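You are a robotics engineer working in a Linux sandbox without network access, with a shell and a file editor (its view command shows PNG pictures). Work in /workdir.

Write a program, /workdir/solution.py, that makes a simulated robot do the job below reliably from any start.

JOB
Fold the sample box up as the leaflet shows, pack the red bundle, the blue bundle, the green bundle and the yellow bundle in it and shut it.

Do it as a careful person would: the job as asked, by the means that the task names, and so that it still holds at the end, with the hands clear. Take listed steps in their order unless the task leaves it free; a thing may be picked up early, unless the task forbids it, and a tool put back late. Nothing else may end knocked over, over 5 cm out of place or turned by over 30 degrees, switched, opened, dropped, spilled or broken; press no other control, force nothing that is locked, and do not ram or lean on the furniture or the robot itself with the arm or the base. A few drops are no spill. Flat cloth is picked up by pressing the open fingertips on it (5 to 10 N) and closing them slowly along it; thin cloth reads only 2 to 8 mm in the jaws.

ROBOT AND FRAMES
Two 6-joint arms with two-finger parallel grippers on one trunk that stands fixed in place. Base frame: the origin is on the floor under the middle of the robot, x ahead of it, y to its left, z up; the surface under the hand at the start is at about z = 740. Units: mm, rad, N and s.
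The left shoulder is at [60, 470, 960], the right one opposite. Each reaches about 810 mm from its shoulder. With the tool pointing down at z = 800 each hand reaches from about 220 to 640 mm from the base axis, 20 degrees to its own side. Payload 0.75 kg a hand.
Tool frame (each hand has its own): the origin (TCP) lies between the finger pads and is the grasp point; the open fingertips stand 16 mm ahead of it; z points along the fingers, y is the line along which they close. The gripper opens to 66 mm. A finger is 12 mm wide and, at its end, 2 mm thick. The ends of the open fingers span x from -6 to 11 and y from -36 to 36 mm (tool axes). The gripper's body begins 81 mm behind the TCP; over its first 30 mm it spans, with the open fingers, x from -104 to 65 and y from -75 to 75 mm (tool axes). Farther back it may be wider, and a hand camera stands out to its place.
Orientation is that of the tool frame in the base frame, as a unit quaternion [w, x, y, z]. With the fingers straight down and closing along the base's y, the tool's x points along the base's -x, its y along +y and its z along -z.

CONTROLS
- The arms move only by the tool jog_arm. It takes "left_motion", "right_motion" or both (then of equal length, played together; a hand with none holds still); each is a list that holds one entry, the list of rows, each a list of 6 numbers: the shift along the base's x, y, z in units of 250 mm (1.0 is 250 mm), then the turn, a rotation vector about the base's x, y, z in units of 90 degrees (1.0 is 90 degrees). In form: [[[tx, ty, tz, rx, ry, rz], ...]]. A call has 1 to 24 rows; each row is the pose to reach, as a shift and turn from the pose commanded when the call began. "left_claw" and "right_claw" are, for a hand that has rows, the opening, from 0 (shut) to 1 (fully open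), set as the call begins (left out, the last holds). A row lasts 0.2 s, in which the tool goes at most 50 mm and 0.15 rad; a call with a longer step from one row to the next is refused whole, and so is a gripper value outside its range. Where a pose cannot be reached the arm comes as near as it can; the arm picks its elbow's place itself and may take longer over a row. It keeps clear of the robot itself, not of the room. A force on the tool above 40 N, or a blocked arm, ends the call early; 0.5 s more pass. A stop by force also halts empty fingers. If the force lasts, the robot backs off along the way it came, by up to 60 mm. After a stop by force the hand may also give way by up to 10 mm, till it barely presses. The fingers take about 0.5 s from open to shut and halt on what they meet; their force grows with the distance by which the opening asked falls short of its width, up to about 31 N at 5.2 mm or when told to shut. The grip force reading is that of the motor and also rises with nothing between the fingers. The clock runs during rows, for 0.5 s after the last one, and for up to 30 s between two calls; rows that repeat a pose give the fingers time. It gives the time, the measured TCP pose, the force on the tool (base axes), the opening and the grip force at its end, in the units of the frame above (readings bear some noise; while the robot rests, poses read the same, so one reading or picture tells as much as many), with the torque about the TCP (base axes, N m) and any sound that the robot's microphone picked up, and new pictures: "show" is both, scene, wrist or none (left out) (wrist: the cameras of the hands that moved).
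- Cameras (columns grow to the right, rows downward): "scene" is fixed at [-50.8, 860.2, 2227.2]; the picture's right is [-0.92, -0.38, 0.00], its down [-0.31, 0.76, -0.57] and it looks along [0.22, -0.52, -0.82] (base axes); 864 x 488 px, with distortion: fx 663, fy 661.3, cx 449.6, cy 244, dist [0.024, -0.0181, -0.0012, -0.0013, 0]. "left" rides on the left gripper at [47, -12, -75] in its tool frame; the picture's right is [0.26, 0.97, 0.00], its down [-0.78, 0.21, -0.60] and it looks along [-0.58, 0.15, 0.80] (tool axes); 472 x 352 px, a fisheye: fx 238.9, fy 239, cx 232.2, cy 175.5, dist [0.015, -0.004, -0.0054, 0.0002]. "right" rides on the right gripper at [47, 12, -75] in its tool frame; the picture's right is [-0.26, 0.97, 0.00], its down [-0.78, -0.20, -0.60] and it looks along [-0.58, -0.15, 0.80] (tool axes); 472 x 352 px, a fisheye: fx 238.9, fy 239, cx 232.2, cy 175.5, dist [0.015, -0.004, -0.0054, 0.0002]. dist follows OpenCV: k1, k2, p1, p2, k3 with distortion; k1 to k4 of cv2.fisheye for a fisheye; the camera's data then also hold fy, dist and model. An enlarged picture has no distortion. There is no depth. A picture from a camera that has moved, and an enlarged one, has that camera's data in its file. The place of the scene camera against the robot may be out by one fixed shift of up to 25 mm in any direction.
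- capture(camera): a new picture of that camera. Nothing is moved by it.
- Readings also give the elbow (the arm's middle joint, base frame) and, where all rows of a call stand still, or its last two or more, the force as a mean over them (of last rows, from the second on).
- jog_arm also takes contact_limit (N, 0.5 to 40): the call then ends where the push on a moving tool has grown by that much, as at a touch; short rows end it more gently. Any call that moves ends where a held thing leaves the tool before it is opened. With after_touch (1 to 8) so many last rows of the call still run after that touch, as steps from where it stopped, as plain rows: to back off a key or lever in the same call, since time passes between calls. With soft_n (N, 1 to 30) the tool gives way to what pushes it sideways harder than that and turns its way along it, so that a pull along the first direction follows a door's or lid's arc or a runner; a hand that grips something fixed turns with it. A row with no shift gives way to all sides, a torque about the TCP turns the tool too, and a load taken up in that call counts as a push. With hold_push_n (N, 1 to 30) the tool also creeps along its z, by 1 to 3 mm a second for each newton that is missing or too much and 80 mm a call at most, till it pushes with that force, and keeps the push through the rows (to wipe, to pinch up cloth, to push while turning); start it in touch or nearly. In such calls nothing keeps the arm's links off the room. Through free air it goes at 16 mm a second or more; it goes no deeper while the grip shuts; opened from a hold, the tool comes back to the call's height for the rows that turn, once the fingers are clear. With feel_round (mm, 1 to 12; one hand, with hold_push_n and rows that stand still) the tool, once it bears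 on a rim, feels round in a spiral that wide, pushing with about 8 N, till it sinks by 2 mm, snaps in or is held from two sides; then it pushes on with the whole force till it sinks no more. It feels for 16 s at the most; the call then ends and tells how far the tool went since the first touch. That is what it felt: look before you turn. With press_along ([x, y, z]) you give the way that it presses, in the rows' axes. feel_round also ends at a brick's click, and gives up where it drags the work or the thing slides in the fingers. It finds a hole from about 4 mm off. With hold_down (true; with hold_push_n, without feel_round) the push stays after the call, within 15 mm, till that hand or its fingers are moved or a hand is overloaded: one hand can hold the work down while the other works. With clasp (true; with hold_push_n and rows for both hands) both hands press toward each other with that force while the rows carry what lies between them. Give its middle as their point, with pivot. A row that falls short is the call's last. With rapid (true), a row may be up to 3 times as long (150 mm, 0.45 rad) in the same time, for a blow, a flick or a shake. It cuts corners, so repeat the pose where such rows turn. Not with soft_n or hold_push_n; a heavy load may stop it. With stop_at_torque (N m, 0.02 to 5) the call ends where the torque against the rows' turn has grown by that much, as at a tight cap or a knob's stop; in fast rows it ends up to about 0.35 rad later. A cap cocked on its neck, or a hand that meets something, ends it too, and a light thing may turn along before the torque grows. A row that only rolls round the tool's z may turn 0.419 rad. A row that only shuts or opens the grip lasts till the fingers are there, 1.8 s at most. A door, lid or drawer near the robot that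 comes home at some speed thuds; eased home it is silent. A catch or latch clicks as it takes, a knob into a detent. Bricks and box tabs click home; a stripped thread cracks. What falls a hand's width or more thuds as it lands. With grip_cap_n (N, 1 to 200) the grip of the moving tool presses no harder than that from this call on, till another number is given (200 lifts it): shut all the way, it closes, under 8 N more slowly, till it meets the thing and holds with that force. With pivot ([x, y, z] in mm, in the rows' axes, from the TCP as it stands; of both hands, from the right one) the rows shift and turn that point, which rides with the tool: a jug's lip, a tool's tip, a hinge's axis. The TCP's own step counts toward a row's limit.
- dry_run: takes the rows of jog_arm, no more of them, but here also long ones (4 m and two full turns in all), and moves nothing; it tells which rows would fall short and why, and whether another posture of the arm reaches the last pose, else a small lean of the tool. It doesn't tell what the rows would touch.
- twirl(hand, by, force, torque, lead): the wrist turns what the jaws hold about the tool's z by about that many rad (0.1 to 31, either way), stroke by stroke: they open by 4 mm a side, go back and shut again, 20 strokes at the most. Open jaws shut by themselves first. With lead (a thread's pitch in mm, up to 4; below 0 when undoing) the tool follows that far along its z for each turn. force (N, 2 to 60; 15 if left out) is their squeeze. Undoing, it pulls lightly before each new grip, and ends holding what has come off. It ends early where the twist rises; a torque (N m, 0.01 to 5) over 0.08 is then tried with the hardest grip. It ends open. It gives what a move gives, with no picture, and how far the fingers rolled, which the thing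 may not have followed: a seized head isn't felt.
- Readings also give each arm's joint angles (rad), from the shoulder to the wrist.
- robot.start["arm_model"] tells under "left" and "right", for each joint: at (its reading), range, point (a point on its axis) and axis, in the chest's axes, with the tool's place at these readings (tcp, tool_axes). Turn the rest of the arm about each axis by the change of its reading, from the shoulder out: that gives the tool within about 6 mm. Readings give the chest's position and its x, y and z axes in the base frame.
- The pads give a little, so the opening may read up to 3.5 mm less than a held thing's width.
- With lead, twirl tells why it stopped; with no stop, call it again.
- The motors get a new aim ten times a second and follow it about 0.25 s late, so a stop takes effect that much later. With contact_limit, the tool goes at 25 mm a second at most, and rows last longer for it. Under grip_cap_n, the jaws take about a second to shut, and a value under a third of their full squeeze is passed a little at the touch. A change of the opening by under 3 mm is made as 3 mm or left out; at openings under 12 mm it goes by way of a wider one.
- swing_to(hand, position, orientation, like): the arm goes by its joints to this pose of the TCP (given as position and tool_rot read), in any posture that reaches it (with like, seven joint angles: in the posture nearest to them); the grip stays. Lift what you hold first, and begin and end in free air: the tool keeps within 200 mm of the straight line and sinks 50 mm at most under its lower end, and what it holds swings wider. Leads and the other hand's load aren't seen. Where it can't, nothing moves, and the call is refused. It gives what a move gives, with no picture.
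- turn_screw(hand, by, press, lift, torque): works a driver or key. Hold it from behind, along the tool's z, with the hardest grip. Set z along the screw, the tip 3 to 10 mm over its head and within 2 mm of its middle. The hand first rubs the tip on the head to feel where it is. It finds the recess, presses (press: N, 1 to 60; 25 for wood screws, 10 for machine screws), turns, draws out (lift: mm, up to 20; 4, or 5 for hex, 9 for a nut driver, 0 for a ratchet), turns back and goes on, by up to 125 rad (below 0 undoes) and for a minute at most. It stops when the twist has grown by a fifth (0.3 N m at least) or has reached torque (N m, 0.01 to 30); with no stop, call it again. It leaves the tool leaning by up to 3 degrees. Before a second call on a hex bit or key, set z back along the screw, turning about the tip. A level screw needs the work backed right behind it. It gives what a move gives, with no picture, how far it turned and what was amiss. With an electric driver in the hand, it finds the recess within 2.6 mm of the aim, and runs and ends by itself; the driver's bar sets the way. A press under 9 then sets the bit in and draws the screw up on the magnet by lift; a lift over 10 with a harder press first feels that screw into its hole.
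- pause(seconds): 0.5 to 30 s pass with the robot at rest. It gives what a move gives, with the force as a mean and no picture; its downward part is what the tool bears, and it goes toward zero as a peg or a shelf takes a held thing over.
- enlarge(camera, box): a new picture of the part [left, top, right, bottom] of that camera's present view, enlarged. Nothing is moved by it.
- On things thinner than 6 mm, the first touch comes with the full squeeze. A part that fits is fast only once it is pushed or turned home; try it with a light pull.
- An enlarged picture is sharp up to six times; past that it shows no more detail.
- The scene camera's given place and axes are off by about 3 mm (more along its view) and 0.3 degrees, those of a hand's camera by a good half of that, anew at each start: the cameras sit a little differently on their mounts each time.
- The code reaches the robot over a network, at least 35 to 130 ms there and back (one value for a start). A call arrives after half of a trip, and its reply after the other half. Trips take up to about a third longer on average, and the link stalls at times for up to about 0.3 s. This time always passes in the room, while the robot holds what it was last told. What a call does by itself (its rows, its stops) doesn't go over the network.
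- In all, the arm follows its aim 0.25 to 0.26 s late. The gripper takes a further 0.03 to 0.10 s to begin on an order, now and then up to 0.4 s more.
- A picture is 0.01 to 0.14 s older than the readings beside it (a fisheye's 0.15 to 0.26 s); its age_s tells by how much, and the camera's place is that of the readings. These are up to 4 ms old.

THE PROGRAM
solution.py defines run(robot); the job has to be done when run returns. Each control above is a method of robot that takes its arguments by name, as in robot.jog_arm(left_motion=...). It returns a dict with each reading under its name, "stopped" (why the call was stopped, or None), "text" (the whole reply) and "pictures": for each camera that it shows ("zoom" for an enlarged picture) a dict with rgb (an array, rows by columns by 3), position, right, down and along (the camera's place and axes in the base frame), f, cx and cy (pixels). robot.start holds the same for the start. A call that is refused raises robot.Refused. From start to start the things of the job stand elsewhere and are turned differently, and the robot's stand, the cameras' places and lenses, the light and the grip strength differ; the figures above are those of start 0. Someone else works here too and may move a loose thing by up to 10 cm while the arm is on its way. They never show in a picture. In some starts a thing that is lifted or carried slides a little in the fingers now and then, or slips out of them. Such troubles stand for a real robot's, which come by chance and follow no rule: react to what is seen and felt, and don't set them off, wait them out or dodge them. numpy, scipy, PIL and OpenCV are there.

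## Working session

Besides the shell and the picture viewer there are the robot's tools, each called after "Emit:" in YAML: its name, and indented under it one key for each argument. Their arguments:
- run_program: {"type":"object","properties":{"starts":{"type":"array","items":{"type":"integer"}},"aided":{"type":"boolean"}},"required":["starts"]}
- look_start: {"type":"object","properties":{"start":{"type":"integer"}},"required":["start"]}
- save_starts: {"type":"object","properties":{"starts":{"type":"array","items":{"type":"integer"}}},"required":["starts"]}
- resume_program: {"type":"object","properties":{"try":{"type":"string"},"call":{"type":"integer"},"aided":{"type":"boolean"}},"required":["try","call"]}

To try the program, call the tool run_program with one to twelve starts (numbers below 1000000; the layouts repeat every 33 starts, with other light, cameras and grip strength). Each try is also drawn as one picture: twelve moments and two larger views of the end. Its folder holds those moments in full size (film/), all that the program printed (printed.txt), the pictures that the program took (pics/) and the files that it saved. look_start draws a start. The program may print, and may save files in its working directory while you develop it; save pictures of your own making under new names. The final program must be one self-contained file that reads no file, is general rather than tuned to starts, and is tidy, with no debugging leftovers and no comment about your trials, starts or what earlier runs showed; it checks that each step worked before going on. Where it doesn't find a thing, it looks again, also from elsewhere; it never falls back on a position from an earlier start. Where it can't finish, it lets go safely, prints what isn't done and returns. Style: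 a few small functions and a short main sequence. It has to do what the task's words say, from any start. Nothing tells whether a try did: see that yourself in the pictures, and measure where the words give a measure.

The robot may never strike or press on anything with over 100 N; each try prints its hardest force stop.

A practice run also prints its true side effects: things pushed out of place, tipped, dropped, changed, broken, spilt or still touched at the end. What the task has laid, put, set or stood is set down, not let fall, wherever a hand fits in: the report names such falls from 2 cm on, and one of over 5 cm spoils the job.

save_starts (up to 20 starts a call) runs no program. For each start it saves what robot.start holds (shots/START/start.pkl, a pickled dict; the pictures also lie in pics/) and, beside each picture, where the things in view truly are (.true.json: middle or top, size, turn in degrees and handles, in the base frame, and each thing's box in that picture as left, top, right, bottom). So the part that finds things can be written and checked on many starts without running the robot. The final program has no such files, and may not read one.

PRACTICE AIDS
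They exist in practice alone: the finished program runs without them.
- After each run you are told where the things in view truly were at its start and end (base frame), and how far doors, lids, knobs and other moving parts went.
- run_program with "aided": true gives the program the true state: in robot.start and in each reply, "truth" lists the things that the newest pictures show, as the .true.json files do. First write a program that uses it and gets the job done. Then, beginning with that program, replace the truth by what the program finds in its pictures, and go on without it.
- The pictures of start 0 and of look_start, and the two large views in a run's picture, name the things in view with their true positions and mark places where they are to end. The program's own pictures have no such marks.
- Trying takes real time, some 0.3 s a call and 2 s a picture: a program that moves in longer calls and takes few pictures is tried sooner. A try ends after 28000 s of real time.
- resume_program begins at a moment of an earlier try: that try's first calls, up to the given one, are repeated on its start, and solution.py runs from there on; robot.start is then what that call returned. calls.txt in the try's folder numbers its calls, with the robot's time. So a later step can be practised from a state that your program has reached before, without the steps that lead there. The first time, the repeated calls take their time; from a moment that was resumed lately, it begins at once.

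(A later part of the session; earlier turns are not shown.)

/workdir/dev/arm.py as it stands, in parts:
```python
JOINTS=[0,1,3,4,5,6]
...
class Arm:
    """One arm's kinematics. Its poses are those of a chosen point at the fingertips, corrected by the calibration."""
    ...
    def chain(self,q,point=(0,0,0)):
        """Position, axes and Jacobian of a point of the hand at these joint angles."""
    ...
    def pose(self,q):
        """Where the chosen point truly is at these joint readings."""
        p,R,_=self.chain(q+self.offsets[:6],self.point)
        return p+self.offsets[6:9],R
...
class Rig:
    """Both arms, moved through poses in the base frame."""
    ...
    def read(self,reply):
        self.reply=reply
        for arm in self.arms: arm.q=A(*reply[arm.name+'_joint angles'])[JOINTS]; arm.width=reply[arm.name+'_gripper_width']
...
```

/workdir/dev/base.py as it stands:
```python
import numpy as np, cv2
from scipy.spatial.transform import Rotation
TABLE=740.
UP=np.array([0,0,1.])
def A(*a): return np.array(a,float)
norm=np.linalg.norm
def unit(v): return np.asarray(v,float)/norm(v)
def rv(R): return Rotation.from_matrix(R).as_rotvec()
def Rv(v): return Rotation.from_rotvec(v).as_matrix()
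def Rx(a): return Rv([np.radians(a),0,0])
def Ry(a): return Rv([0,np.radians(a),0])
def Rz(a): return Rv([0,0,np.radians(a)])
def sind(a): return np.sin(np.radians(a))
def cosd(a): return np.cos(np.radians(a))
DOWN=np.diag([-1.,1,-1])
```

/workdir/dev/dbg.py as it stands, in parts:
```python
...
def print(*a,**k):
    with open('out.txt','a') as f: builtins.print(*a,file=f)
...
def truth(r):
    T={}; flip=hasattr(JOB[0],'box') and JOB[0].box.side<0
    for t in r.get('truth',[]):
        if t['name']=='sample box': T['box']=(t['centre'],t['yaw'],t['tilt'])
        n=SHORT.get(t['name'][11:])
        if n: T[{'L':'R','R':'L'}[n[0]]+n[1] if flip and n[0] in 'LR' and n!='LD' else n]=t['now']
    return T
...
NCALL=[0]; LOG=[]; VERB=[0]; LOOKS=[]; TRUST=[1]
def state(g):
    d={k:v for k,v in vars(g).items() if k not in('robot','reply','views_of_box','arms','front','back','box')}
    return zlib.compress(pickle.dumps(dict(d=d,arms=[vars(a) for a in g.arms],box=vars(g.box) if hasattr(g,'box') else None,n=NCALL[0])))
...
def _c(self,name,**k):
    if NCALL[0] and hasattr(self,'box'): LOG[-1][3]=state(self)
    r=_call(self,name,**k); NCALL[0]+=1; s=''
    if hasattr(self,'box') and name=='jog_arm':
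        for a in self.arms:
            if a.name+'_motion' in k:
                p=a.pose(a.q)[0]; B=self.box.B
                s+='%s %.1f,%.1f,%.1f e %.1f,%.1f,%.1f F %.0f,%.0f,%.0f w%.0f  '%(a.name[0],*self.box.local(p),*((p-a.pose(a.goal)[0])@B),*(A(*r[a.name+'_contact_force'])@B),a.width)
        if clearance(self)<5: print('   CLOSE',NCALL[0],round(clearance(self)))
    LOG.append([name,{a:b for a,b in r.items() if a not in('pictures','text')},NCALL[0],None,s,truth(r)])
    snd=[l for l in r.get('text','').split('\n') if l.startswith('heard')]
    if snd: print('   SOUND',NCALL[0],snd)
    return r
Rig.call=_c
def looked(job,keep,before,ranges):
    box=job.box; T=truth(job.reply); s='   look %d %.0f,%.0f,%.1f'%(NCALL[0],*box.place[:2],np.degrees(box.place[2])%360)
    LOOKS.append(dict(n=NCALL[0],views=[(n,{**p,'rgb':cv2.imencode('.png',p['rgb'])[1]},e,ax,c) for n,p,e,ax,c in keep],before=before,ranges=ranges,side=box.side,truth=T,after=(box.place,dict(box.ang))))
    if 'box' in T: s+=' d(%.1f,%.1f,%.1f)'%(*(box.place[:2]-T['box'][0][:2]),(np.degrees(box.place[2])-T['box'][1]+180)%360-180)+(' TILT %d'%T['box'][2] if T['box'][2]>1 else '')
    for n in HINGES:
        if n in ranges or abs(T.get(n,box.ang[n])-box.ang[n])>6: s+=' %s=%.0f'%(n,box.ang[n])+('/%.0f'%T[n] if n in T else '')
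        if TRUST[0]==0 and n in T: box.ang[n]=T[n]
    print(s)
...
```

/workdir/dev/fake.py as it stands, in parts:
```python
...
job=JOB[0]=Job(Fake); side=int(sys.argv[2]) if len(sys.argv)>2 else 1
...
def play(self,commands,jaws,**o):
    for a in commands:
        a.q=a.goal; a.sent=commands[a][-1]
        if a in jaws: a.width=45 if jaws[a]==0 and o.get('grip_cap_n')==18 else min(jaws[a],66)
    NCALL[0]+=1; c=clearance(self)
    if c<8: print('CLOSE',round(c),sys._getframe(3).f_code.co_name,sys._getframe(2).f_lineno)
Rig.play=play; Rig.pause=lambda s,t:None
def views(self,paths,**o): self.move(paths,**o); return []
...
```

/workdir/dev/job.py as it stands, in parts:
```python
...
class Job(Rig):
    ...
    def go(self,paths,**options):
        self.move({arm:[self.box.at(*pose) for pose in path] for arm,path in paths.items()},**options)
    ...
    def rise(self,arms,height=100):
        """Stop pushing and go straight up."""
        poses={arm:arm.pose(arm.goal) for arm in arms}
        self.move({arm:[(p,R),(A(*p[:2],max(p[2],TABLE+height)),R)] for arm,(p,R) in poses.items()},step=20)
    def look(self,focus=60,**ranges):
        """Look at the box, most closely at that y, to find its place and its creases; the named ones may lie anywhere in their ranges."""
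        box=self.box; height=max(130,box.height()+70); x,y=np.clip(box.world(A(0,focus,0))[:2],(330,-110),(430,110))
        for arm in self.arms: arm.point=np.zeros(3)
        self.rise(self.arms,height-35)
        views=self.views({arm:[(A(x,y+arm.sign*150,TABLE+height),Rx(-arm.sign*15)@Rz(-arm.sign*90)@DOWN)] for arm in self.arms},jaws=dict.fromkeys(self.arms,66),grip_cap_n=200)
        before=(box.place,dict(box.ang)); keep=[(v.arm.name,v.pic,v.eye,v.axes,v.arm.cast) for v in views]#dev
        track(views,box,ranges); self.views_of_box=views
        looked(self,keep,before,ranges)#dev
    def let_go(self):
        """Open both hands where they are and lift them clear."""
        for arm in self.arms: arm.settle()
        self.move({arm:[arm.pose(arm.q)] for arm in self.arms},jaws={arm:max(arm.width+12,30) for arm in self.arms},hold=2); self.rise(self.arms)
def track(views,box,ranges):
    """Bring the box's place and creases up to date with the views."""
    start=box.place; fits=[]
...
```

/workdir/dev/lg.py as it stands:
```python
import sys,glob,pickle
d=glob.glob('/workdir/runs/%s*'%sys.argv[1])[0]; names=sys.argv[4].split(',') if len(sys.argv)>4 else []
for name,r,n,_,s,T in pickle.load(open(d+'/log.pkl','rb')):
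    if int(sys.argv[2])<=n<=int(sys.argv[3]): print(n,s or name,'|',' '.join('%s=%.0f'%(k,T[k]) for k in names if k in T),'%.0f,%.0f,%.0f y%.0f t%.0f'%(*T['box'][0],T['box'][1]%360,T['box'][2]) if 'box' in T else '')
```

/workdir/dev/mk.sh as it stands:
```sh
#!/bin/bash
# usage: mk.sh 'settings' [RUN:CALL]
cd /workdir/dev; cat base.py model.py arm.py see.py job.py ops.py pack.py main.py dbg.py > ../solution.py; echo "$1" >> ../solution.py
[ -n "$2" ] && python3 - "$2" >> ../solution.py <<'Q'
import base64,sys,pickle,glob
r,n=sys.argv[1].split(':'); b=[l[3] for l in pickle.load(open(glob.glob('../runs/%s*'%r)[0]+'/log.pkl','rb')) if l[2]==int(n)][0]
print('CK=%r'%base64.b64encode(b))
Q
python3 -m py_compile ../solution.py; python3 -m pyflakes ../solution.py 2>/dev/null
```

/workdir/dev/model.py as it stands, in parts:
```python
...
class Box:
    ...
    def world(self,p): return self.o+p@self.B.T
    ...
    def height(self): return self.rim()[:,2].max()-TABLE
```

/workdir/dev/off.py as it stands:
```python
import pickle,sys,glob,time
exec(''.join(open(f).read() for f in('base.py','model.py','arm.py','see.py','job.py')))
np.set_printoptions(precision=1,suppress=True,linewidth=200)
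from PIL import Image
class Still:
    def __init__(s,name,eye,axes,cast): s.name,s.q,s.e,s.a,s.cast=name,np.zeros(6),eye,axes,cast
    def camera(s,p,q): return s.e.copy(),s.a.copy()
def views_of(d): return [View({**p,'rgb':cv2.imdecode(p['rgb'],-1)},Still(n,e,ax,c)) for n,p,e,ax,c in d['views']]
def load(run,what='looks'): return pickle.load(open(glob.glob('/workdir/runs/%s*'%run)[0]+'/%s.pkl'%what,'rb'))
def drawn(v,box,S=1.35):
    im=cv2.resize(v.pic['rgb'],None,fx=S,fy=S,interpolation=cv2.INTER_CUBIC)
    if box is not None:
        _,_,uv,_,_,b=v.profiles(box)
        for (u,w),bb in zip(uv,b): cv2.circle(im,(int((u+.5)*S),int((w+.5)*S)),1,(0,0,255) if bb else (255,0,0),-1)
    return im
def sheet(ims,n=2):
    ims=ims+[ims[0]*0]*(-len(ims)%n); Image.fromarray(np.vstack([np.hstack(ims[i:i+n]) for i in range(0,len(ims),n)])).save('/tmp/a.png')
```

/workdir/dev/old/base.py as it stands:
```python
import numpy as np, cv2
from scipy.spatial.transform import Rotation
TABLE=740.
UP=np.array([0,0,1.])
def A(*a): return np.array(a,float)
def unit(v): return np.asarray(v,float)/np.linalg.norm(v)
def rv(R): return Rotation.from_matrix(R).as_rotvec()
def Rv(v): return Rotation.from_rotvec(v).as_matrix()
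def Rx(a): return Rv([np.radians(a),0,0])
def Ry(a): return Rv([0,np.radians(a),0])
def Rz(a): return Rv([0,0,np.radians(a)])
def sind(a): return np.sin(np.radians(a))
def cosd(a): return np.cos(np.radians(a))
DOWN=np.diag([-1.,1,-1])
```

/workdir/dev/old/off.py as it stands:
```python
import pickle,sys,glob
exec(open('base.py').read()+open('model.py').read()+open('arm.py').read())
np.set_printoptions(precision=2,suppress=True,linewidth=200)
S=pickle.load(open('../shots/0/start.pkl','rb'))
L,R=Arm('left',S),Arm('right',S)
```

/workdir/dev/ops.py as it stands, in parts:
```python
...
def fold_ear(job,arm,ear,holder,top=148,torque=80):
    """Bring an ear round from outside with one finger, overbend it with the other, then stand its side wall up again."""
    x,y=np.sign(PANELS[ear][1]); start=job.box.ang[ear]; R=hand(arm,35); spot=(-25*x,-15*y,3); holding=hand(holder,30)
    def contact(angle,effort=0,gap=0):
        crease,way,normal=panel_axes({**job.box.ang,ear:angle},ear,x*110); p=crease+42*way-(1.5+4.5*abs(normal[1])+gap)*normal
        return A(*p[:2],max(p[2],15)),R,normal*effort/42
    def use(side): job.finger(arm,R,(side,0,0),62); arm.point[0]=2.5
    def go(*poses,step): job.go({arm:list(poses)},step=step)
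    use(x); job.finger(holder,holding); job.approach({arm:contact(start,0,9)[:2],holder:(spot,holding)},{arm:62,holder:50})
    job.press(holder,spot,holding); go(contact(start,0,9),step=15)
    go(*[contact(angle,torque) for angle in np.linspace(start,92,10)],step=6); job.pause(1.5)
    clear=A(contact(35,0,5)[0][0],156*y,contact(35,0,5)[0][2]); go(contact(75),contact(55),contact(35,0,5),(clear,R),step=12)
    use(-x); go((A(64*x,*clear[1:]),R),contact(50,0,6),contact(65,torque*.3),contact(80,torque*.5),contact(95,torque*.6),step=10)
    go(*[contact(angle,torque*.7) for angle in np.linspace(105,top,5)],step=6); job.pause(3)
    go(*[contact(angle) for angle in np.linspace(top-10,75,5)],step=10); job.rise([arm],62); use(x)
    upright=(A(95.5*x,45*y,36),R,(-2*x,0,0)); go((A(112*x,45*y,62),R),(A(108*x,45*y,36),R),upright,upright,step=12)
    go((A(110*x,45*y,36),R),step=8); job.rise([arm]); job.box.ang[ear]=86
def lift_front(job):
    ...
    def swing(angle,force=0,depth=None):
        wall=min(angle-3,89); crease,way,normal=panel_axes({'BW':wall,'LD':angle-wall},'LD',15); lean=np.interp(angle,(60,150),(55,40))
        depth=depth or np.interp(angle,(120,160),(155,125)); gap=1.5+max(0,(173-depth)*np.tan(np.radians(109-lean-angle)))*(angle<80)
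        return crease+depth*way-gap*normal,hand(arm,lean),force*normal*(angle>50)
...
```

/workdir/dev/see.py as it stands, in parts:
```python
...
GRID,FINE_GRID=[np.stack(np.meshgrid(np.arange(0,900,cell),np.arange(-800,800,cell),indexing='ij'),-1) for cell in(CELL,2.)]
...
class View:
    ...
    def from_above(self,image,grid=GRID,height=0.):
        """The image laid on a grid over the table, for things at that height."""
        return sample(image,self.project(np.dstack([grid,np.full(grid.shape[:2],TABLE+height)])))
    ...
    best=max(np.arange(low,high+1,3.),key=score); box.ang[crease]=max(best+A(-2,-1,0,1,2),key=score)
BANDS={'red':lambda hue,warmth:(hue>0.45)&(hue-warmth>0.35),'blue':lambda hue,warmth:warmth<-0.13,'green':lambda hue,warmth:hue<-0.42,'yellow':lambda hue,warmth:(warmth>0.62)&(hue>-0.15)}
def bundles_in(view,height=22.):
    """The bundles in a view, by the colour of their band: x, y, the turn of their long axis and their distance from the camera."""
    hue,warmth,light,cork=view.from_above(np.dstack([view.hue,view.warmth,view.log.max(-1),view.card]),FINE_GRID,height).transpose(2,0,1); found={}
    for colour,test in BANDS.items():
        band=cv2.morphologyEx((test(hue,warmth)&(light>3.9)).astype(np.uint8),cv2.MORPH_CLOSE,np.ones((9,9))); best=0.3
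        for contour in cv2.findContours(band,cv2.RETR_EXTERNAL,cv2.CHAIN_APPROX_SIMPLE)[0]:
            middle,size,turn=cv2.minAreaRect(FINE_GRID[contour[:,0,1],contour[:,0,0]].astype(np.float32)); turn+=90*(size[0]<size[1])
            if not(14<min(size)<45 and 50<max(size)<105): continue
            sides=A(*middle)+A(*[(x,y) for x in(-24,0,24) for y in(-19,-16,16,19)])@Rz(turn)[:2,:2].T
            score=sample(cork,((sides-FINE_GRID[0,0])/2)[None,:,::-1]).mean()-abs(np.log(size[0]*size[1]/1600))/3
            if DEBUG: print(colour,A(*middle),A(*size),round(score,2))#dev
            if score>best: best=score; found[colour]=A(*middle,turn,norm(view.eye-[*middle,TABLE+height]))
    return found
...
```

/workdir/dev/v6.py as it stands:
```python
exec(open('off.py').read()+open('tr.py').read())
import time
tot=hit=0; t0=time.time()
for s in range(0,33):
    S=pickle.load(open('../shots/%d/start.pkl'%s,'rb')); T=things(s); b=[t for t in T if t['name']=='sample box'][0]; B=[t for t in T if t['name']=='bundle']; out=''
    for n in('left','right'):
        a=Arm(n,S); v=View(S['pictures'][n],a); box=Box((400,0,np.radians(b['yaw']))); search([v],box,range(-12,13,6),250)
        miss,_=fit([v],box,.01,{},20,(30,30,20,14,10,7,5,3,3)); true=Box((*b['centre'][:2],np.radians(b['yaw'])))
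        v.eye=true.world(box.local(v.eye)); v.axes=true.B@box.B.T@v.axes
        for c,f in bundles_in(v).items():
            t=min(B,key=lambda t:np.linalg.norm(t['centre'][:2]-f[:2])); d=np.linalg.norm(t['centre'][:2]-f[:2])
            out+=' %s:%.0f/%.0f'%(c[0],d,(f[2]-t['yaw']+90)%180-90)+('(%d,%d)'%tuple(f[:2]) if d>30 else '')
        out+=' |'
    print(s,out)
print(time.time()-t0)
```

View /tmp/a.png

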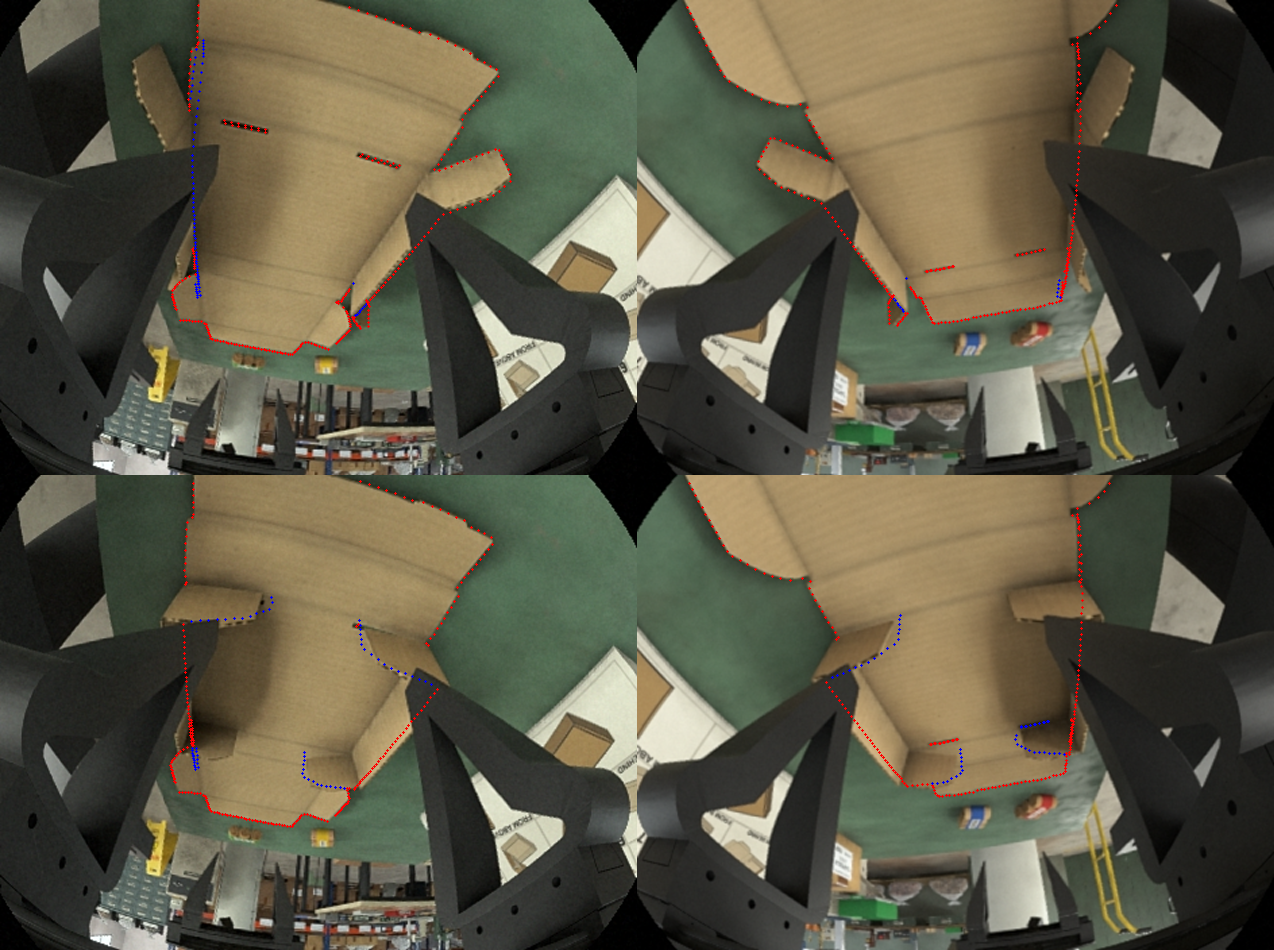

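```bash
cd /workdir/dev; python3 lg.py 059_start22 157 163 LS,LF | cut -c1-150;python3 lg.py 059_start22 175 179 RS,RF | cut -c1-150; python3 lg.py 059_start22 188 197 LS,LB | cut -c1-150; python3 lg.py 059_start22 209 213 RS,RB | cut -c1-150
cat > j1.py <<'P'
exec(open('off.py').read())
import zlib
for run in sys.argv[1:]:
  LOG=load(run,'log')
  for ai,name in enumerate(('left','right')):
    rows=[]
    for prev,cur in zip(LOG,LOG[1:]):
        if prev[3] is None or cur[0]!='jog_arm' or name[0]+' ' not in cur[4]: continue
        a=Arm.__new__(Arm); vars(a).update(pickle.loads(zlib.decompress(prev[3]))['arms'][ai])
        if a.pose(a.goal)[0][2]<TABLE+65 or a.force.any() or np.abs(a.sent-a.goal).max()>0.05: continue
        q=A(*cur[1][name+'_joint angles'])[JOINTS]; _,R,J=a.chain(a.goal); lever=J[2]+np.cross(J[3:].T,-130*R[:,2])[:,2]
        rows.append((a.sent-q,a.slip,lever,a.goal-q))
    E,S,L,G=map(np.array,zip(*rows)); print(run,name,len(E),'rms goal err',G.std(0)*1000,G.mean(0)*1000)
    for j in range(6):
        X=np.c_[S[:,j],L[:,j]/1000,np.ones(len(E))]; c=np.linalg.lstsq(X,E[:,j]*1000,rcond=1e-3)[0]; print('  ',j,c,'res %.1f'%(E[:,j]*1000-X@c).std(),'lever %.0f'%L[:,j].mean())
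P
python3 j1.py 059_start22
```

```text
157 pause | LS=90 LF=147 407,50,741 y180 t0
158 l -52.0,-104.8,11.2 e 4.7,-0.2,-3.8 F -12,5,-6 w62   | LS=89 LF=84 407,50,741 y180 t0
159 l -51.3,-107.0,56.6 e 5.5,-2.4,-5.4 F 1,0,-6 w62   | LS=89 LF=84 407,50,741 y180 t0
160 l -94.4,-47.5,31.0 e 1.1,-2.5,-5.0 F -17,6,-7 w63   | LS=92 LF=84 406,51,741 y180 t0
161 l -106.6,-45.5,32.9 e 3.4,-0.5,-3.1 F 12,-7,3 w62   | LS=92 LF=84 406,51,741 y180 t0
162 l -106.8,-46.5,94.4 e 3.2,-1.5,-5.6 F 2,-1,-6 w62   | LS=92 LF=84 406,51,741 y180 t0
163 l -75.9,-44.4,97.4 e 3.1,-1.4,-4.0 F 0,0,-6 w62  r 29.2,7.9,92.2 e 4.2,-1.1,-2.8 F -1,-1,-5 w50   | LS=92 LF=84 407,52,742 y180 t0
175 l 59.2,-104.2,12.8 e 4.0,0.4,-2.2 F -7,5,-7 w62   | RS=86 RF=86 407,52,741 y180 t0
176 l 59.6,-107.2,58.8 e 4.4,-2.6,-3.2 F -1,2,-6 w62   | RS=86 RF=86 407,52,741 y180 t0
177 l 97.5,-46.8,34.0 e 2.0,-1.8,-2.0 F 11,-7,4 w62   | RS=92 RF=86 407,52,741 y180 t0
178 l 112.8,-46.3,34.3 e 2.8,-1.3,-1.7 F -8,6,-6 w62   | RS=90 RF=86 407,52,741 y180 t0
179 l 112.6,-45.6,99.3 e 2.6,-0.6,-0.7 F 1,-2,-5 w62   | RS=90 RF=86 407,52,741 y180 t0
188 r -74.2,156.3,11.2 e 5.4,0.3,-3.8 F -10,-7,-6 w62   | LS=83 LB=54 408,50,741 y180 t0
189 r -48.5,88.3,14.6 e 5.3,-2.1,-0.4 F 10,9,3 w62   | LS=83 LB=99 408,50,741 y180 t0
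190 r -69.0,55.0,15.9 e 1.6,0.4,0.9 F 12,12,4 w62   | LS=81 LB=143 408,50,741 y180 t0
191 pause | LS=81 LB=143 408,50,741 y180 t0
192 r -54.0,105.1,10.1 e 3.2,0.4,-4.9 F -12,-9,-6 w62   | LS=82 LB=82 408,49,741 y180 t0
193 r -53.3,106.1,57.8 e 3.8,1.4,-4.2 F -3,-3,-6 w62   | LS=82 LB=82 409,49,741 y180 t0
194 r -98.7,43.5,52.6 e -3.2,-1.5,16.6 F -4,1,6 w62   | LS=92 LB=82 409,49,741 y180 t0
195 r -116.6,44.4,48.4 e -6.6,-0.6,12.4 F 8,7,8 w62   | LS=70 LB=82 409,49,741 y180 t0
196 r -110.0,48.6,95.9 e 0.0,3.6,-4.1 F -2,-1,-6 w62   | LS=76 LB=82 409,49,741 y180 t0
197 l 28.3,-10.6,91.7 e 3.3,-1.7,-3.3 F 0,-1,-6 w50  r -79.2,46.4,98.6 e -0.2,3.4,-2.9 F -3,-2,-4 w62   | LS=76 LB=82 408,49,742 y180 t0
209 r 61.3,106.6,12.0 e 6.1,1.9,-3.0 F -3,-3,-7 w62   | RS=86 RB=89 409,49,741 y180 t0
210 r 59.3,105.9,61.2 e 4.1,1.3,-0.8 F -3,-4,-5 w62   | RS=86 RB=89 409,49,741 y180 t0
211 r 93.8,46.9,35.9 e -1.7,1.9,-0.1 F 10,9,4 w62   | RS=92 RB=89 409,49,741 y180 t0
212 r 113.4,44.8,32.8 e 3.4,-0.2,-3.2 F -7,-9,-7 w62   | RS=91 RB=89 409,49,741 y180 t0
213 r 112.3,43.8,100.1 e 2.3,-1.2,0.1 F 0,0,-6 w62   | RS=91 RB=89 409,49,741 y180 t0
059_start22 left 69 rms goal err [3.3 4.2 8.  4.4 5.7 5.8] [-0.2  0.6 -9.5 -2.6  3.5  4.6]
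   0 [ 3.6  0.  -0.5] res 2.6 lever 0
   1 [12.2 21.5 -5.7] res 4.1 lever -445
   2 [  9.5  -5.4 -19.2] res 8.0 lever -273
   3 [  2.8 -47.6  -0.6] res 3.9 lever 17
   4 [  3.2 178.    3.4] res 5.7 lever -2
   5 [5.  0.  4.6] res 5.8 lever 0
059_start22 right 64 rms goal err [2.9 4.2 6.4 4.6 4.3 6.4] [-2.3  1.4 -6.1 -0.3  3.1  4.2]
   0 [ 2.1  0.  -2.1] res 2.3 lever 0
   1 [11.5 41.3  3.9] res 4.1 lever -465
   2 [ 6.3 93.4 10.2] res 5.9 lever -284
   3 [ 1.6 86.5 -0.8] res 4.4 lever 15
   4 [  1.5 -44.4   1.9] res 4.0 lever -16
   5 [2.5 0.  4.6] res 5.9 lever 0
```

```bash
cd /workdir/dev; cat > j2.py <<'P'
exec(open('off.py').read())
import zlib
run=sys.argv[1]; LOG=load(run,'log')
for lo,hi in eval(sys.argv[2]):
  for ai,name in enumerate(('left','right')):
    rows=[]
    for prev,cur in zip(LOG,LOG[1:]):
        if prev[3] is None or cur[0]!='jog_arm' or name[0]+' ' not in cur[4] or not lo<=cur[2]<=hi: continue
        a=Arm.__new__(Arm); vars(a).update(pickle.loads(zlib.decompress(prev[3]))['arms'][ai])
        if a.pose(a.goal)[0][2]<TABLE+45 or a.force.any() or np.abs(a.sent-a.goal).max()>0.05: continue
        q=A(*cur[1][name+'_joint angles'])[JOINTS]; rows.append(np.r_[(a.goal-q)*1000,a.pose(q)[0]-a.pose(a.goal)[0]])
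    G=np.array(rows); print(lo,hi,name,len(G),'mean',G.mean(0),'sd',G.std(0))
P
python3 j2.py 059_start22 '[(0,45),(48,258),(263,279)]'; python3 j2.py 059_start0 '[(0,45)]'; python3 - <<'P'
import pickle
L=pickle.load(open('/workdir/runs/059_start22/log.pkl','rb'))
print([ (l[2],l[1]['stopped']) for l in L if l[1].get('stopped')]); print(list(L[45][1]))
P
```

```text
0 45 left 14 mean [-0.4 -1.2 -1.6  1.9  0.3 -2.1 -0.1  0.5 -0.8] sd [5.7 5.1 7.6 1.2 4.9 3.3 1.3 1.7 1.2]
0 45 right 16 mean [ 0.1 -1.7  1.2  1.2 -0.1 -0.7  0.2 -0.4 -0.6] sd [2.3 3.8 3.5 3.5 3.7 4.6 1.1 1.1 0.8]
48 258 left 53 mean [ -0.1   1.9 -13.4  -4.3   5.2   7.5  -2.9   1.6  -2.7] sd [2.3 3.2 4.9 4.7 4.9 5.1 1.1 1.  1.2]
48 258 right 46 mean [-3.1  2.8 -8.7 -1.3  3.7  6.5 -2.7 -0.4 -1.2] sd [2.9 3.7 5.6 4.7 3.9 5.9 1.2 1.3 1.6]
263 279 left 5 mean [ 0.1 -4.7  1.2 -3.2 -4.7 -0.4 -1.3 -0.  -1.8] sd [2.4 3.1 5.4 2.7 4.7 6.4 0.4 1.  1.3]
263 279 right 4 mean [-0.9 -2.6 -1.1  3.3  1.9 -4.1 -0.3 -0.2 -1.9] sd [1.  1.2 5.2 2.6 7.1 2.7 0.3 0.2 0.7]
0 45 left 6 mean [-0.6 -0.3 -0.3  3.2 -2.4  2.2 -0.4  0.7 -0.6] sd [2.6 5.5 5.1 1.6 5.4 3.2 0.9 0.6 1.3]
0 45 right 6 mean [-0.7  1.1 -2.3  2.   0.1 -1.2 -0.4 -0.4 -0.4] sd [1.4 3.1 3.1 1.2 3.7 2.8 0.5 0.4 0.6]
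[(46, 'stopped in row 3 (right hand): the held thing left the tool; the commanded pose is now the measured one'), (258, 'stopped in row 3 (left hand): the force on the tool passed its limit at 40 N (the readings are from after the stop); the commanded pose is now the measured one'), (275, 'stopped in row 2 (left hand): the held thing left the tool; the commanded pose is now the measured one')]
['stopped', 't', 'left_position', 'left_tool_rot', 'left_contact_force', 'left_wrist_torque', 'left_gripper_width', 'left_grasp_force', 'left_joint angles', 'left_elbow', 'right_position', 'right_tool_rot', 'right_contact_force', 'right_wrist_torque', 'right_gripper_width', 'right_grasp_force', 'right_joint angles', 'right_elbow', "left joints allow a turn about the tool's z of", "right joints allow a turn about the tool's z of", 'chest position', 'chest axes', 'stopped in row 3 (right hand)', 'truth']
```

```bash
cd /workdir/dev; python3 - <<'P'
s=open('see.py').read()
s=s.replace("'green':lambda hue,warmth:hue<-0.42","'green':lambda hue,warmth:(hue<-0.27)&(warmth-hue>0.72)")
open('see.py','w').write(s)
P
cat > v8.py <<'P'
exec(open('off.py').read())
DEBUG=1; ims=[]
for d in load('059_start0','views')[:3]:
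    v=views_of(d)[1]; print(bundles_in(v))
    hue,warmth,light,cork=v.from_above(np.dstack([v.hue,v.warmth,v.log.max(-1),v.card]),FINE_GRID,22).transpose(2,0,1)
    sl=np.s_[180:255,80:155]; rgb=v.from_above(v.pic['rgb'],FINE_GRID,22)[sl]; m=BANDS['green'](hue,warmth)[sl]
    ims+=[cv2.resize(x,None,fx=2.8,fy=2.8,interpolation=0) for x in(rgb,np.dstack([cork[sl]*255,m*255,m*0]).astype(np.uint8))]
sheet(ims,6)
P
python3 v8.py
```

```text
yellow [ 315.7 -458.9] [30.2 75.6] 0.88
{'yellow': array([ 315.7, -458.9,   94.8,  327.9])}
{}
yellow [ 316.8 -463.9] [28.2 73.4] 0.91
{'yellow': array([ 316.8, -463.9,   94.8,  277.9])}
```

View /tmp/a.png

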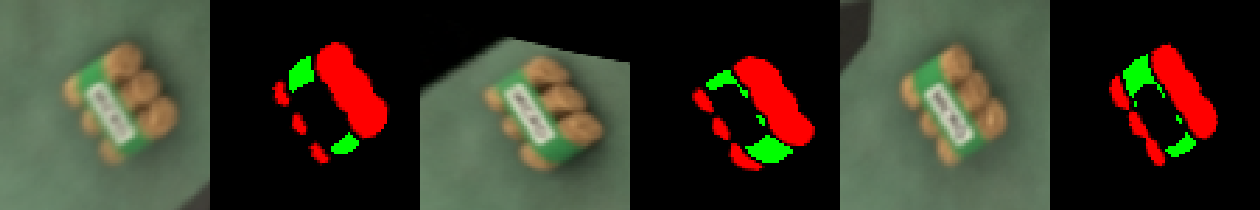

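```bash
cd /workdir/dev; python3 - <<'P'
s=open('see.py').read()
s=s.replace("""        band=cv2.morphologyEx((test(hue,warmth)&(light>3.9)).astype(np.uint8),cv2.MORPH_CLOSE,np.ones((9,9))); best=0.3
        for contour in cv2.findContours(band,cv2.RETR_EXTERNAL,cv2.CHAIN_APPROX_SIMPLE)[0]:
            middle,size,turn=cv2.minAreaRect(FINE_GRID[contour[:,0,1],contour[:,0,0]].astype(np.float32)); turn+=90*(size[0]<size[1])
""","""        band=cv2.morphologyEx((test(hue,warmth)&(light>3.9)).astype(np.uint8),cv2.MORPH_OPEN,np.ones((3,3))); best=0.3
        count,groups=cv2.connectedComponents(cv2.dilate(band,np.ones((27,27))))
        for group in range(1,count):
            middle,size,turn=cv2.minAreaRect(FINE_GRID[(groups==group)&(band>0)].astype(np.float32)); turn+=90*(size[0]<size[1])
""")
open('see.py','w').write(s)
s=open('job.py').read()
i=s.index("        box=self.box; height=max(130"); j=s.index("        before=(box.place")
s=s[:i]+'''        box=self.box; height=max(150,box.height()+70); x,y=np.clip(box.world(A(0,focus,0))[:2],(350,-90),(410,90)); views=[]
        for arm in self.arms: arm.point=np.zeros(3)
        self.rise(self.arms,max(95,box.height()+35))
        for aside in(50,-50):
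            poses={arm:[(A(x+arm.sign*aside,y+arm.sign*145,TABLE+height),Rx(-arm.sign*10)@Rz(-arm.sign*90)@DOWN)] for arm in self.arms}
            views+=self.views(poses,jaws=dict.fromkeys(self.arms,66),grip_cap_n=200)
'''+s[j:]
s=s.replace("hold=2); self.rise(self.arms)\n","hold=2); self.rise(self.arms)\n        for arm in self.arms: self.swing(arm,*arm.pose(arm.goal))\n")
open('job.py','w').write(s)
s=open('ops.py').read()
s=s.replace("go((A(112*x,45*y,62),R),(A(108*x,45*y,36),R),upright,upright,step=12)","go((A(100*x,110*y,66),R),(A(122*x,45*y,66),R),(A(120*x,45*y,36),R),upright,upright,step=12)")
s=s.replace("job.rise([arm],62); use(x)","job.rise([arm],66); use(x)").replace("(A(100*x,110*y,66),R),","")
s=s.replace("go((A(110*x,45*y,36),R),step=8)","go((A(112*x,45*y,36),R),step=8)")
open('ops.py','w').write(s)
s=open('dbg.py').read()
s=s.replace("    if NCALL[0] and hasattr(self,'box'): LOG[-1][3]=state(self)\n","    if NCALL[0] and hasattr(self,'box') and name=='pause': LOG[-1][3]=state(self)\n")
s=s.replace("Rig.call=_c\n","""Rig.call=_c
_move=Rig.move
def _m(self,*a,**k):
    if NCALL[0] and LOG and hasattr(self,'box'): LOG[-1][3]=state(self)
    return _move(self,*a,**k)
Rig.move=_m
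""")
s=s.replace("    box=job.box; T=truth(job.reply);","    box=job.box; T={**LOG[-2][5],**truth(job.reply)};")
s=s.replace("    s=s","    s=s")
open('dbg.py','w').write(s)
P
python3 v8.py | grep -v '^{'; python3 v6.py | tr '\n' ' ' | cut -c1-2500; ./mk.sh 'TRUST[0]=0'; sed -i 's/_getframe(3)/_getframe(4)/' fake.py; python3 fake.py;  grep -v '^[0-9]\|fold\|pinch' /tmp/out.txt | cut -c1-150
```

```text
green [ 436.8 -562.8] [73.4 22.1] 0.92
yellow [ 315.7 -458.9] [26.7 75.6] 0.92
green [ 444.5 -558.7] [76.1 24.6] 0.88
green [ 436.2 -565.1] [74.4 22.9] 0.98
yellow [ 316.1 -464. ] [26.8 73.3] 0.93
0  r:9/-3 b:7/-9 | g:6/3 | 1  | | 2  | g:6/3 y:7/5 | 3  r:1/6 b:1/2 | y:12/-1 | 4  b:7/-1 | g:13/-6 | 5  b:8/0 | y:9/10 | 6  b:4/1 | g:9/-1 y:5/0 | 7  b:29/1 | g:7/3 | 8  b:5/1 y:307/68(235,562) | g:3/1 y:16/2 | 9  | g:6/1 y:5/1 | 10  b:5/-1 | g:5/-1 | 11  r:12/-2 b:6/-4 | g:7/-3 | 12  b:7/1 y:345/62(188,669) | b:10/7 | 13  b:9/2 | g:8/12 | 14  r:3/-2 | r:5/-5 | 15  r:8/3 | g:8/2 | 16  r:8/0 b:10/4 | | 17  r:3/-1 b:10/-4 | g:9/5 y:10/2 | 18  | g:8/8 y:6/4 | 19  r:8/-3 b:9/4 | g:4/-0 y:10/10 | 20  r:6/-2 b:10/1 | g:8/0 | 21  y:407/-11(237,659) | g:8/-3 | 22  r:6/1 b:8/-1 | g:9/1 | 23  r:5/4 | g:1/-2 | 24  r:6/2 | g:7/1 | 25  | g:7/3 y:7/11 | 26  r:12/-3 b:10/5 | | 27  r:7/3 b:4/-1 | g:12/2 | 28  r:11/1 b:19/6 | g:9/-1 | 29  r:6/-2 | g:5/-2 | 30  r:6/2 b:1/4 | g:6/7 y:19/10 | 31  r:8/-2 b:6/-5 | g:4/9 y:8/-5 | 32  r:3/-0 b:12/-0 y:316/57(323,774) | y:4/0 | 7.348189353942871 
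start_creases ok
close_front ok
raise_back ok
   caged 
   tucked 
```

Emit:
run_program:
  starts: [0,23,28]
  aided: true

```text
start 0: the program ran to its end; ended at 618 s after 289 calls; force stops 0; side effects: none; picture: runs/060_start0/film.png
truly, at the start (base frame, mm): sample box middle [393.0, -12.0, 741.0], turned -179.0 degrees; bundle middle [324.0, 312.0, 752.0], turned -68.0 degrees; sample box inside top [393.0, -14.0, 743.0], turned -179.0 degrees; bundle middle [404.0, 286.0, 752.0], turned 99.0 degrees; bundle middle [435.0, -564.0, 752.0], turned 33.0 degrees; bundle middle [312.0, -465.0, 752.0], turned -85.0 degrees; sample box right side middle [271.0, -15.0, 741.0], turned to 0.0 degrees (shut 90.0, open 0.0); sample box right front ear middle [269.0, 102.0, 741.0], turned to -0.0 degrees (shut 90.0, open 0.0); sample box right back ear middle [274.0, -131.0, 741.0], turned to 0.0 degrees (shut 90.0, open 0.0); sample box right lid wing middle [287.0, -246.0, 741.0], turned to 0.0 degrees (shut 90.0, open 0.0); sample box back wall middle [395.0, -129.0, 741.0], turned to -0.0 degrees (shut 90.0, open 0.0); sample box front wall middle [390.0, 104.0, 741.0], turned to -0.0 degrees (shut 90.0, open 0.0); sample box lid middle [398.0, -240.0, 741.0], turned to 0.0 degrees (shut 90.0, open 0.0); sample box wall top middle [389.0, 132.0, 741.0], turned to -0.0 degrees (shut 90.0, open 0.0); sample box inner wall middle [388.0, 159.0, 741.0], turned to 0.0 degrees (shut 90.0, open 0.0); sample box lid flap middle [401.0, -346.0, 741.0], turned to 0.0 degrees (shut 90.0, open 0.0)
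truly, at the end (base frame, mm): sample box middle [406.0, 51.0, 742.0], turned -178.0 degrees; bundle middle [324.0, 312.0, 752.0], turned -68.0 degrees; sample box inside top [406.0, 49.0, 743.0], turned -178.0 degrees; bundle middle [468.0, 315.0, 752.0], turned -180.0 degrees; bundle middle [435.0, -564.0, 752.0], turned 33.0 degrees; bundle middle [312.0, -465.0, 752.0], turned -85.0 degrees; sample box left back ear middle [478.0, -37.0, 766.0], turned to 85.9 degrees (shut 90.0, open 0.0); sample box wall top middle [404.0, 140.0, 792.0], turned to 70.3 degrees (shut 90.0, open 0.0); sample box front wall middle [404.0, 143.0, 766.0], turned to 89.6 degrees (shut 90.0, open 0.0); sample box back wall middle [410.0, -65.0, 742.0], turned to -0.0 degrees (shut 90.0, open 0.0); sample box inner wall middle [404.0, 135.0, 769.0], turned to 106.4 degrees (shut 90.0, open 0.0); sample box right back ear middle [340.0, -43.0, 766.0], turned to 81.9 degrees (shut 90.0, open 0.0); sample box left side middle [503.0, 54.0, 766.0], turned to 90.0 degrees (shut 90.0, open 0.0); sample box lid middle [413.0, -176.0, 741.0], turned to 0.0 degrees (shut 90.0, open 0.0); sample box left lid wing middle [524.0, -176.0, 745.0], turned to 11.6 degrees (shut 90.0, open 0.0); sample box right side middle [310.0, 48.0, 766.0], turned to 90.0 degrees (shut 90.0, open 0.0)
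truly, parts that move: sample box right side turns from 90 (shut) to 0 (open) degrees: 0 at the start, 0 to 153.5 on the way, 90 at the end; sample box right front ear turns from 90 (shut) to 0 (open) degrees: -0 at the start, -54.1 to 150.8 on the way, 89.6 at the end; sample box right back ear turns from 90 (shut) to 0 (open) degrees: 0 at the start, -54.1 to 155.6 on the way, 81.9 at the end; sample box right lid wing turns from 90 (shut) to 0 (open) degrees: 0 at the start, 0 to 42.8 on the way, 17.3 at the end; sample box back wall turns from 90 (shut) to 0 (open) degrees: -0 at the start, -0 to 0.1 on the way, -0 at the end; sample box front wall turns from 90 (shut) to 0 (open) degrees: -0 at the start, -0.3 to 90.5 on the way, 89.6 at the end; sample box lid turns from 90 (shut) to 0 (open) degrees: 0 at the start, 0 to 0 on the way, 0 at the end; sample box wall top turns from 90 (shut) to 0 (open) degrees: -0 at the start, -0.8 to 96.6 on the way, 70.3 at the end

start 23: the program ran to its end; ended at 118 s after 56 calls; force stops 0; side effects: none; picture: runs/060_start23/film.png
truly, at the start (base frame, mm): sample box middle [402.0, 55.0, 741.0], turned 159.0 degrees; bundle middle [690.0, 148.0, 752.0], turned 115.0 degrees; sample box inside top [401.0, 53.0, 743.0], turned 159.0 degrees; bundle middle [560.0, 290.0, 752.0], turned 94.0 degrees; bundle middle [342.0, -419.0, 752.0], turned 167.0 degrees; bundle middle [472.0, -479.0, 752.0], turned 178.0 degrees; sample box left lid wing middle [421.0, -201.0, 741.0], turned to 0.0 degrees (shut 90.0, open 0.0); sample box lid middle [319.0, -157.0, 741.0], turned to 0.0 degrees (shut 90.0, open 0.0); sample box lid flap middle [280.0, -256.0, 741.0], turned to 0.0 degrees (shut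 90.0, open 0.0); sample box left back ear middle [472.0, -97.0, 741.0], turned to 0.0 degrees (shut 90.0, open 0.0); sample box back wall middle [359.0, -53.0, 741.0], turned to -0.0 degrees (shut 90.0, open 0.0); sample box right lid wing middle [214.0, -119.0, 741.0], turned to 0.0 degrees (shut 90.0, open 0.0); sample box right side middle [289.0, 99.0, 741.0], turned to 0.0 degrees (shut 90.0, open 0.0); sample box right front ear middle [332.0, 208.0, 741.0], turned to -0.0 degrees (shut 90.0, open 0.0); sample box front wall middle [445.0, 163.0, 741.0], turned to -0.0 degrees (shut 90.0, open 0.0); sample box right back ear middle [247.0, -9.0, 741.0], turned to 0.0 degrees (shut 90.0, open 0.0)
truly, at the end (base frame, mm): sample box middle [384.0, 53.0, 742.0], turned 178.0 degrees; bundle middle [690.0, 148.0, 752.0], turned 115.0 degrees; sample box inside top [384.0, 51.0, 743.0], turned 178.0 degrees; bundle middle [560.0, 290.0, 752.0], turned 94.0 degrees; bundle middle [342.0, -419.0, 752.0], turned 167.0 degrees; bundle middle [472.0, -479.0, 752.0], turned 178.0 degrees; sample box lid middle [376.0, -175.0, 741.0], turned to 0.0 degrees (shut 90.0, open 0.0); sample box right front ear middle [267.0, 174.0, 742.0], turned to 0.0 degrees (shut 90.0, open 0.0); sample box left lid wing middle [487.0, -181.0, 742.0], turned to 0.1 degrees (shut 90.0, open 0.0); sample box front wall middle [387.0, 169.0, 742.0], turned to 0.0 degrees (shut 90.0, open 0.0); sample box wall top middle [388.0, 197.0, 742.0], turned to -0.0 degrees (shut 90.0, open 0.0); sample box right side middle [263.0, 57.0, 742.0], turned to 0.0 degrees (shut 90.0, open 0.0); sample box back wall middle [380.0, -64.0, 742.0], turned to -0.0 degrees (shut 90.0, open 0.0); sample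 box inner wall middle [389.0, 224.0, 742.0], turned to -0.0 degrees (shut 90.0, open 0.0); sample box left back ear middle [501.0, -67.0, 742.0], turned to 0.0 degrees (shut 90.0, open 0.0); sample box lid flap middle [373.0, -281.0, 742.0], turned to 0.0 degrees (shut 90.0, open 0.0)
truly, parts that move: sample box left lid wing turns from 90 (shut) to 0 (open) degrees: 0 at the start, 0 to 0.1 on the way, 0.1 at the end; sample box lid turns from 90 (shut) to 0 (open) degrees: 0 at the start, 0 to 0 on the way, 0 at the end; sample box lid flap turns from 90 (shut) to 0 (open) degrees: 0 at the start, 0 to 0 on the way, 0 at the end; sample box left back ear turns from 90 (shut) to 0 (open) degrees: 0 at the start, 0 to 0 on the way, 0 at the end; sample box back wall turns from 90 (shut) to 0 (open) degrees: -0 at the start, -0 to -0 on the way, -0 at the end; sample box right lid wing turns from 90 (shut) to 0 (open) degrees: 0 at the start, 0 to 0.1 on the way, 0.1 at the end; sample box right side turns from 90 (shut) to 0 (open) degrees: 0 at the start, 0 to 0 on the way, 0 at the end; sample box right front ear turns from 90 (shut) to 0 (open) degrees: -0 at the start, -0 to -0 on the way, 0 at the end

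start 28: the program ran to its end; ended at 582 s after 287 calls; force stops 0; side effects: none; picture: runs/060_start28/film.png
truly, at the start (base frame, mm): sample box middle [409.0, -71.0, 741.0], turned 31.0 degrees; bundle middle [633.0, 291.0, 752.0], turned 128.0 degrees; sample box inside top [408.0, -69.0, 743.0], turned 31.0 degrees; bundle middle [427.0, 497.0, 752.0], turned 52.0 degrees; bundle middle [392.0, -345.0, 752.0], turned -71.0 degrees; bundle middle [620.0, -361.0, 752.0], turned -169.0 degrees; sample box right lid wing middle [387.0, 184.0, 741.0], turned to 0.0 degrees (shut 90.0, open 0.0); sample box left front ear middle [365.0, -234.0, 741.0], turned to -0.0 degrees (shut 90.0, open 0.0); sample box right back ear middle [454.0, 90.0, 741.0], turned to 0.0 degrees (shut 90.0, open 0.0); sample box front wall middle [468.0, -171.0, 741.0], turned to -0.0 degrees (shut 90.0, open 0.0); sample box left side middle [305.0, -133.0, 741.0], turned to 0.0 degrees (shut 90.0, open 0.0); sample box lid middle [293.0, 125.0, 741.0], turned to -0.0 degrees (shut 90.0, open 0.0); sample box wall top middle [483.0, -195.0, 741.0], turned to -0.0 degrees (shut 90.0, open 0.0); sample box back wall middle [350.0, 29.0, 741.0], turned to -0.0 degrees (shut 90.0, open 0.0); sample box inner wall middle [497.0, -218.0, 741.0], turned to -0.0 degrees (shut 90.0, open 0.0); sample box lid flap middle [239.0, 216.0, 741.0], turned to 0.0 degrees (shut 90.0, open 0.0)
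truly, at the end (base frame, mm): sample box middle [402.0, -54.0, 741.0], turned 0.0 degrees; bundle middle [633.0, 291.0, 752.0], turned 128.0 degrees; sample box inside top [402.0, -52.0, 743.0], turned 0.0 degrees; bundle middle [427.0, 497.0, 752.0], turned 52.0 degrees; bundle middle [392.0, -345.0, 752.0], turned -71.0 degrees; bundle middle [620.0, -361.0, 752.0], turned -169.0 degrees; sample box left back ear middle [332.0, 43.0, 766.0], turned to 71.2 degrees (shut 90.0, open 0.0); sample box wall top middle [402.0, -143.0, 792.0], turned to 70.3 degrees (shut 90.0, open 0.0); sample box back wall middle [402.0, 62.0, 742.0], turned to 0.0 degrees (shut 90.0, open 0.0); sample box front wall middle [402.0, -146.0, 766.0], turned to 89.6 degrees (shut 90.0, open 0.0); sample box inner wall middle [402.0, -138.0, 769.0], turned to 106.6 degrees (shut 90.0, open 0.0); sample box left side middle [306.0, -54.0, 766.0], turned to 90.0 degrees (shut 90.0, open 0.0); sample box right back ear middle [471.0, 37.0, 766.0], turned to 84.5 degrees (shut 90.0, open 0.0); sample box left lid wing middle [292.0, 176.0, 748.0], turned to 19.0 degrees (shut 90.0, open 0.0); sample box lid middle [402.0, 173.0, 741.0], turned to -0.0 degrees (shut 90.0, open 0.0); sample box right side middle [499.0, -54.0, 766.0], turned to 90.0 degrees (shut 90.0, open 0.0)
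truly, parts that move: sample box right lid wing turns from 90 (shut) to 0 (open) degrees: 0 at the start, 0 to 32.7 on the way, 12 at the end; sample box left front ear turns from 90 (shut) to 0 (open) degrees: -0 at the start, -57.6 to 151.9 on the way, 89.6 at the end; sample box right back ear turns from 90 (shut) to 0 (open) degrees: 0 at the start, -72.7 to 148.9 on the way, 84.5 at the end; sample box front wall turns from 90 (shut) to 0 (open) degrees: -0 at the start, -0.1 to 90.5 on the way, 89.6 at the end; sample box left side turns from 90 (shut) to 0 (open) degrees: 0 at the start, 0 to 154.5 on the way, 90 at the end; sample box lid turns from 90 (shut) to 0 (open) degrees: -0 at the start, -0 to -0 on the way, -0 at the end; sample box wall top turns from 90 (shut) to 0 (open) degrees: -0 at the start, -0.1 to 97.1 on the way, 70.3 at the end; sample box back wall turns from 90 (shut) to 0 (open) degrees: -0 at the start, -0 to -0 on the way, 0 at the end
```

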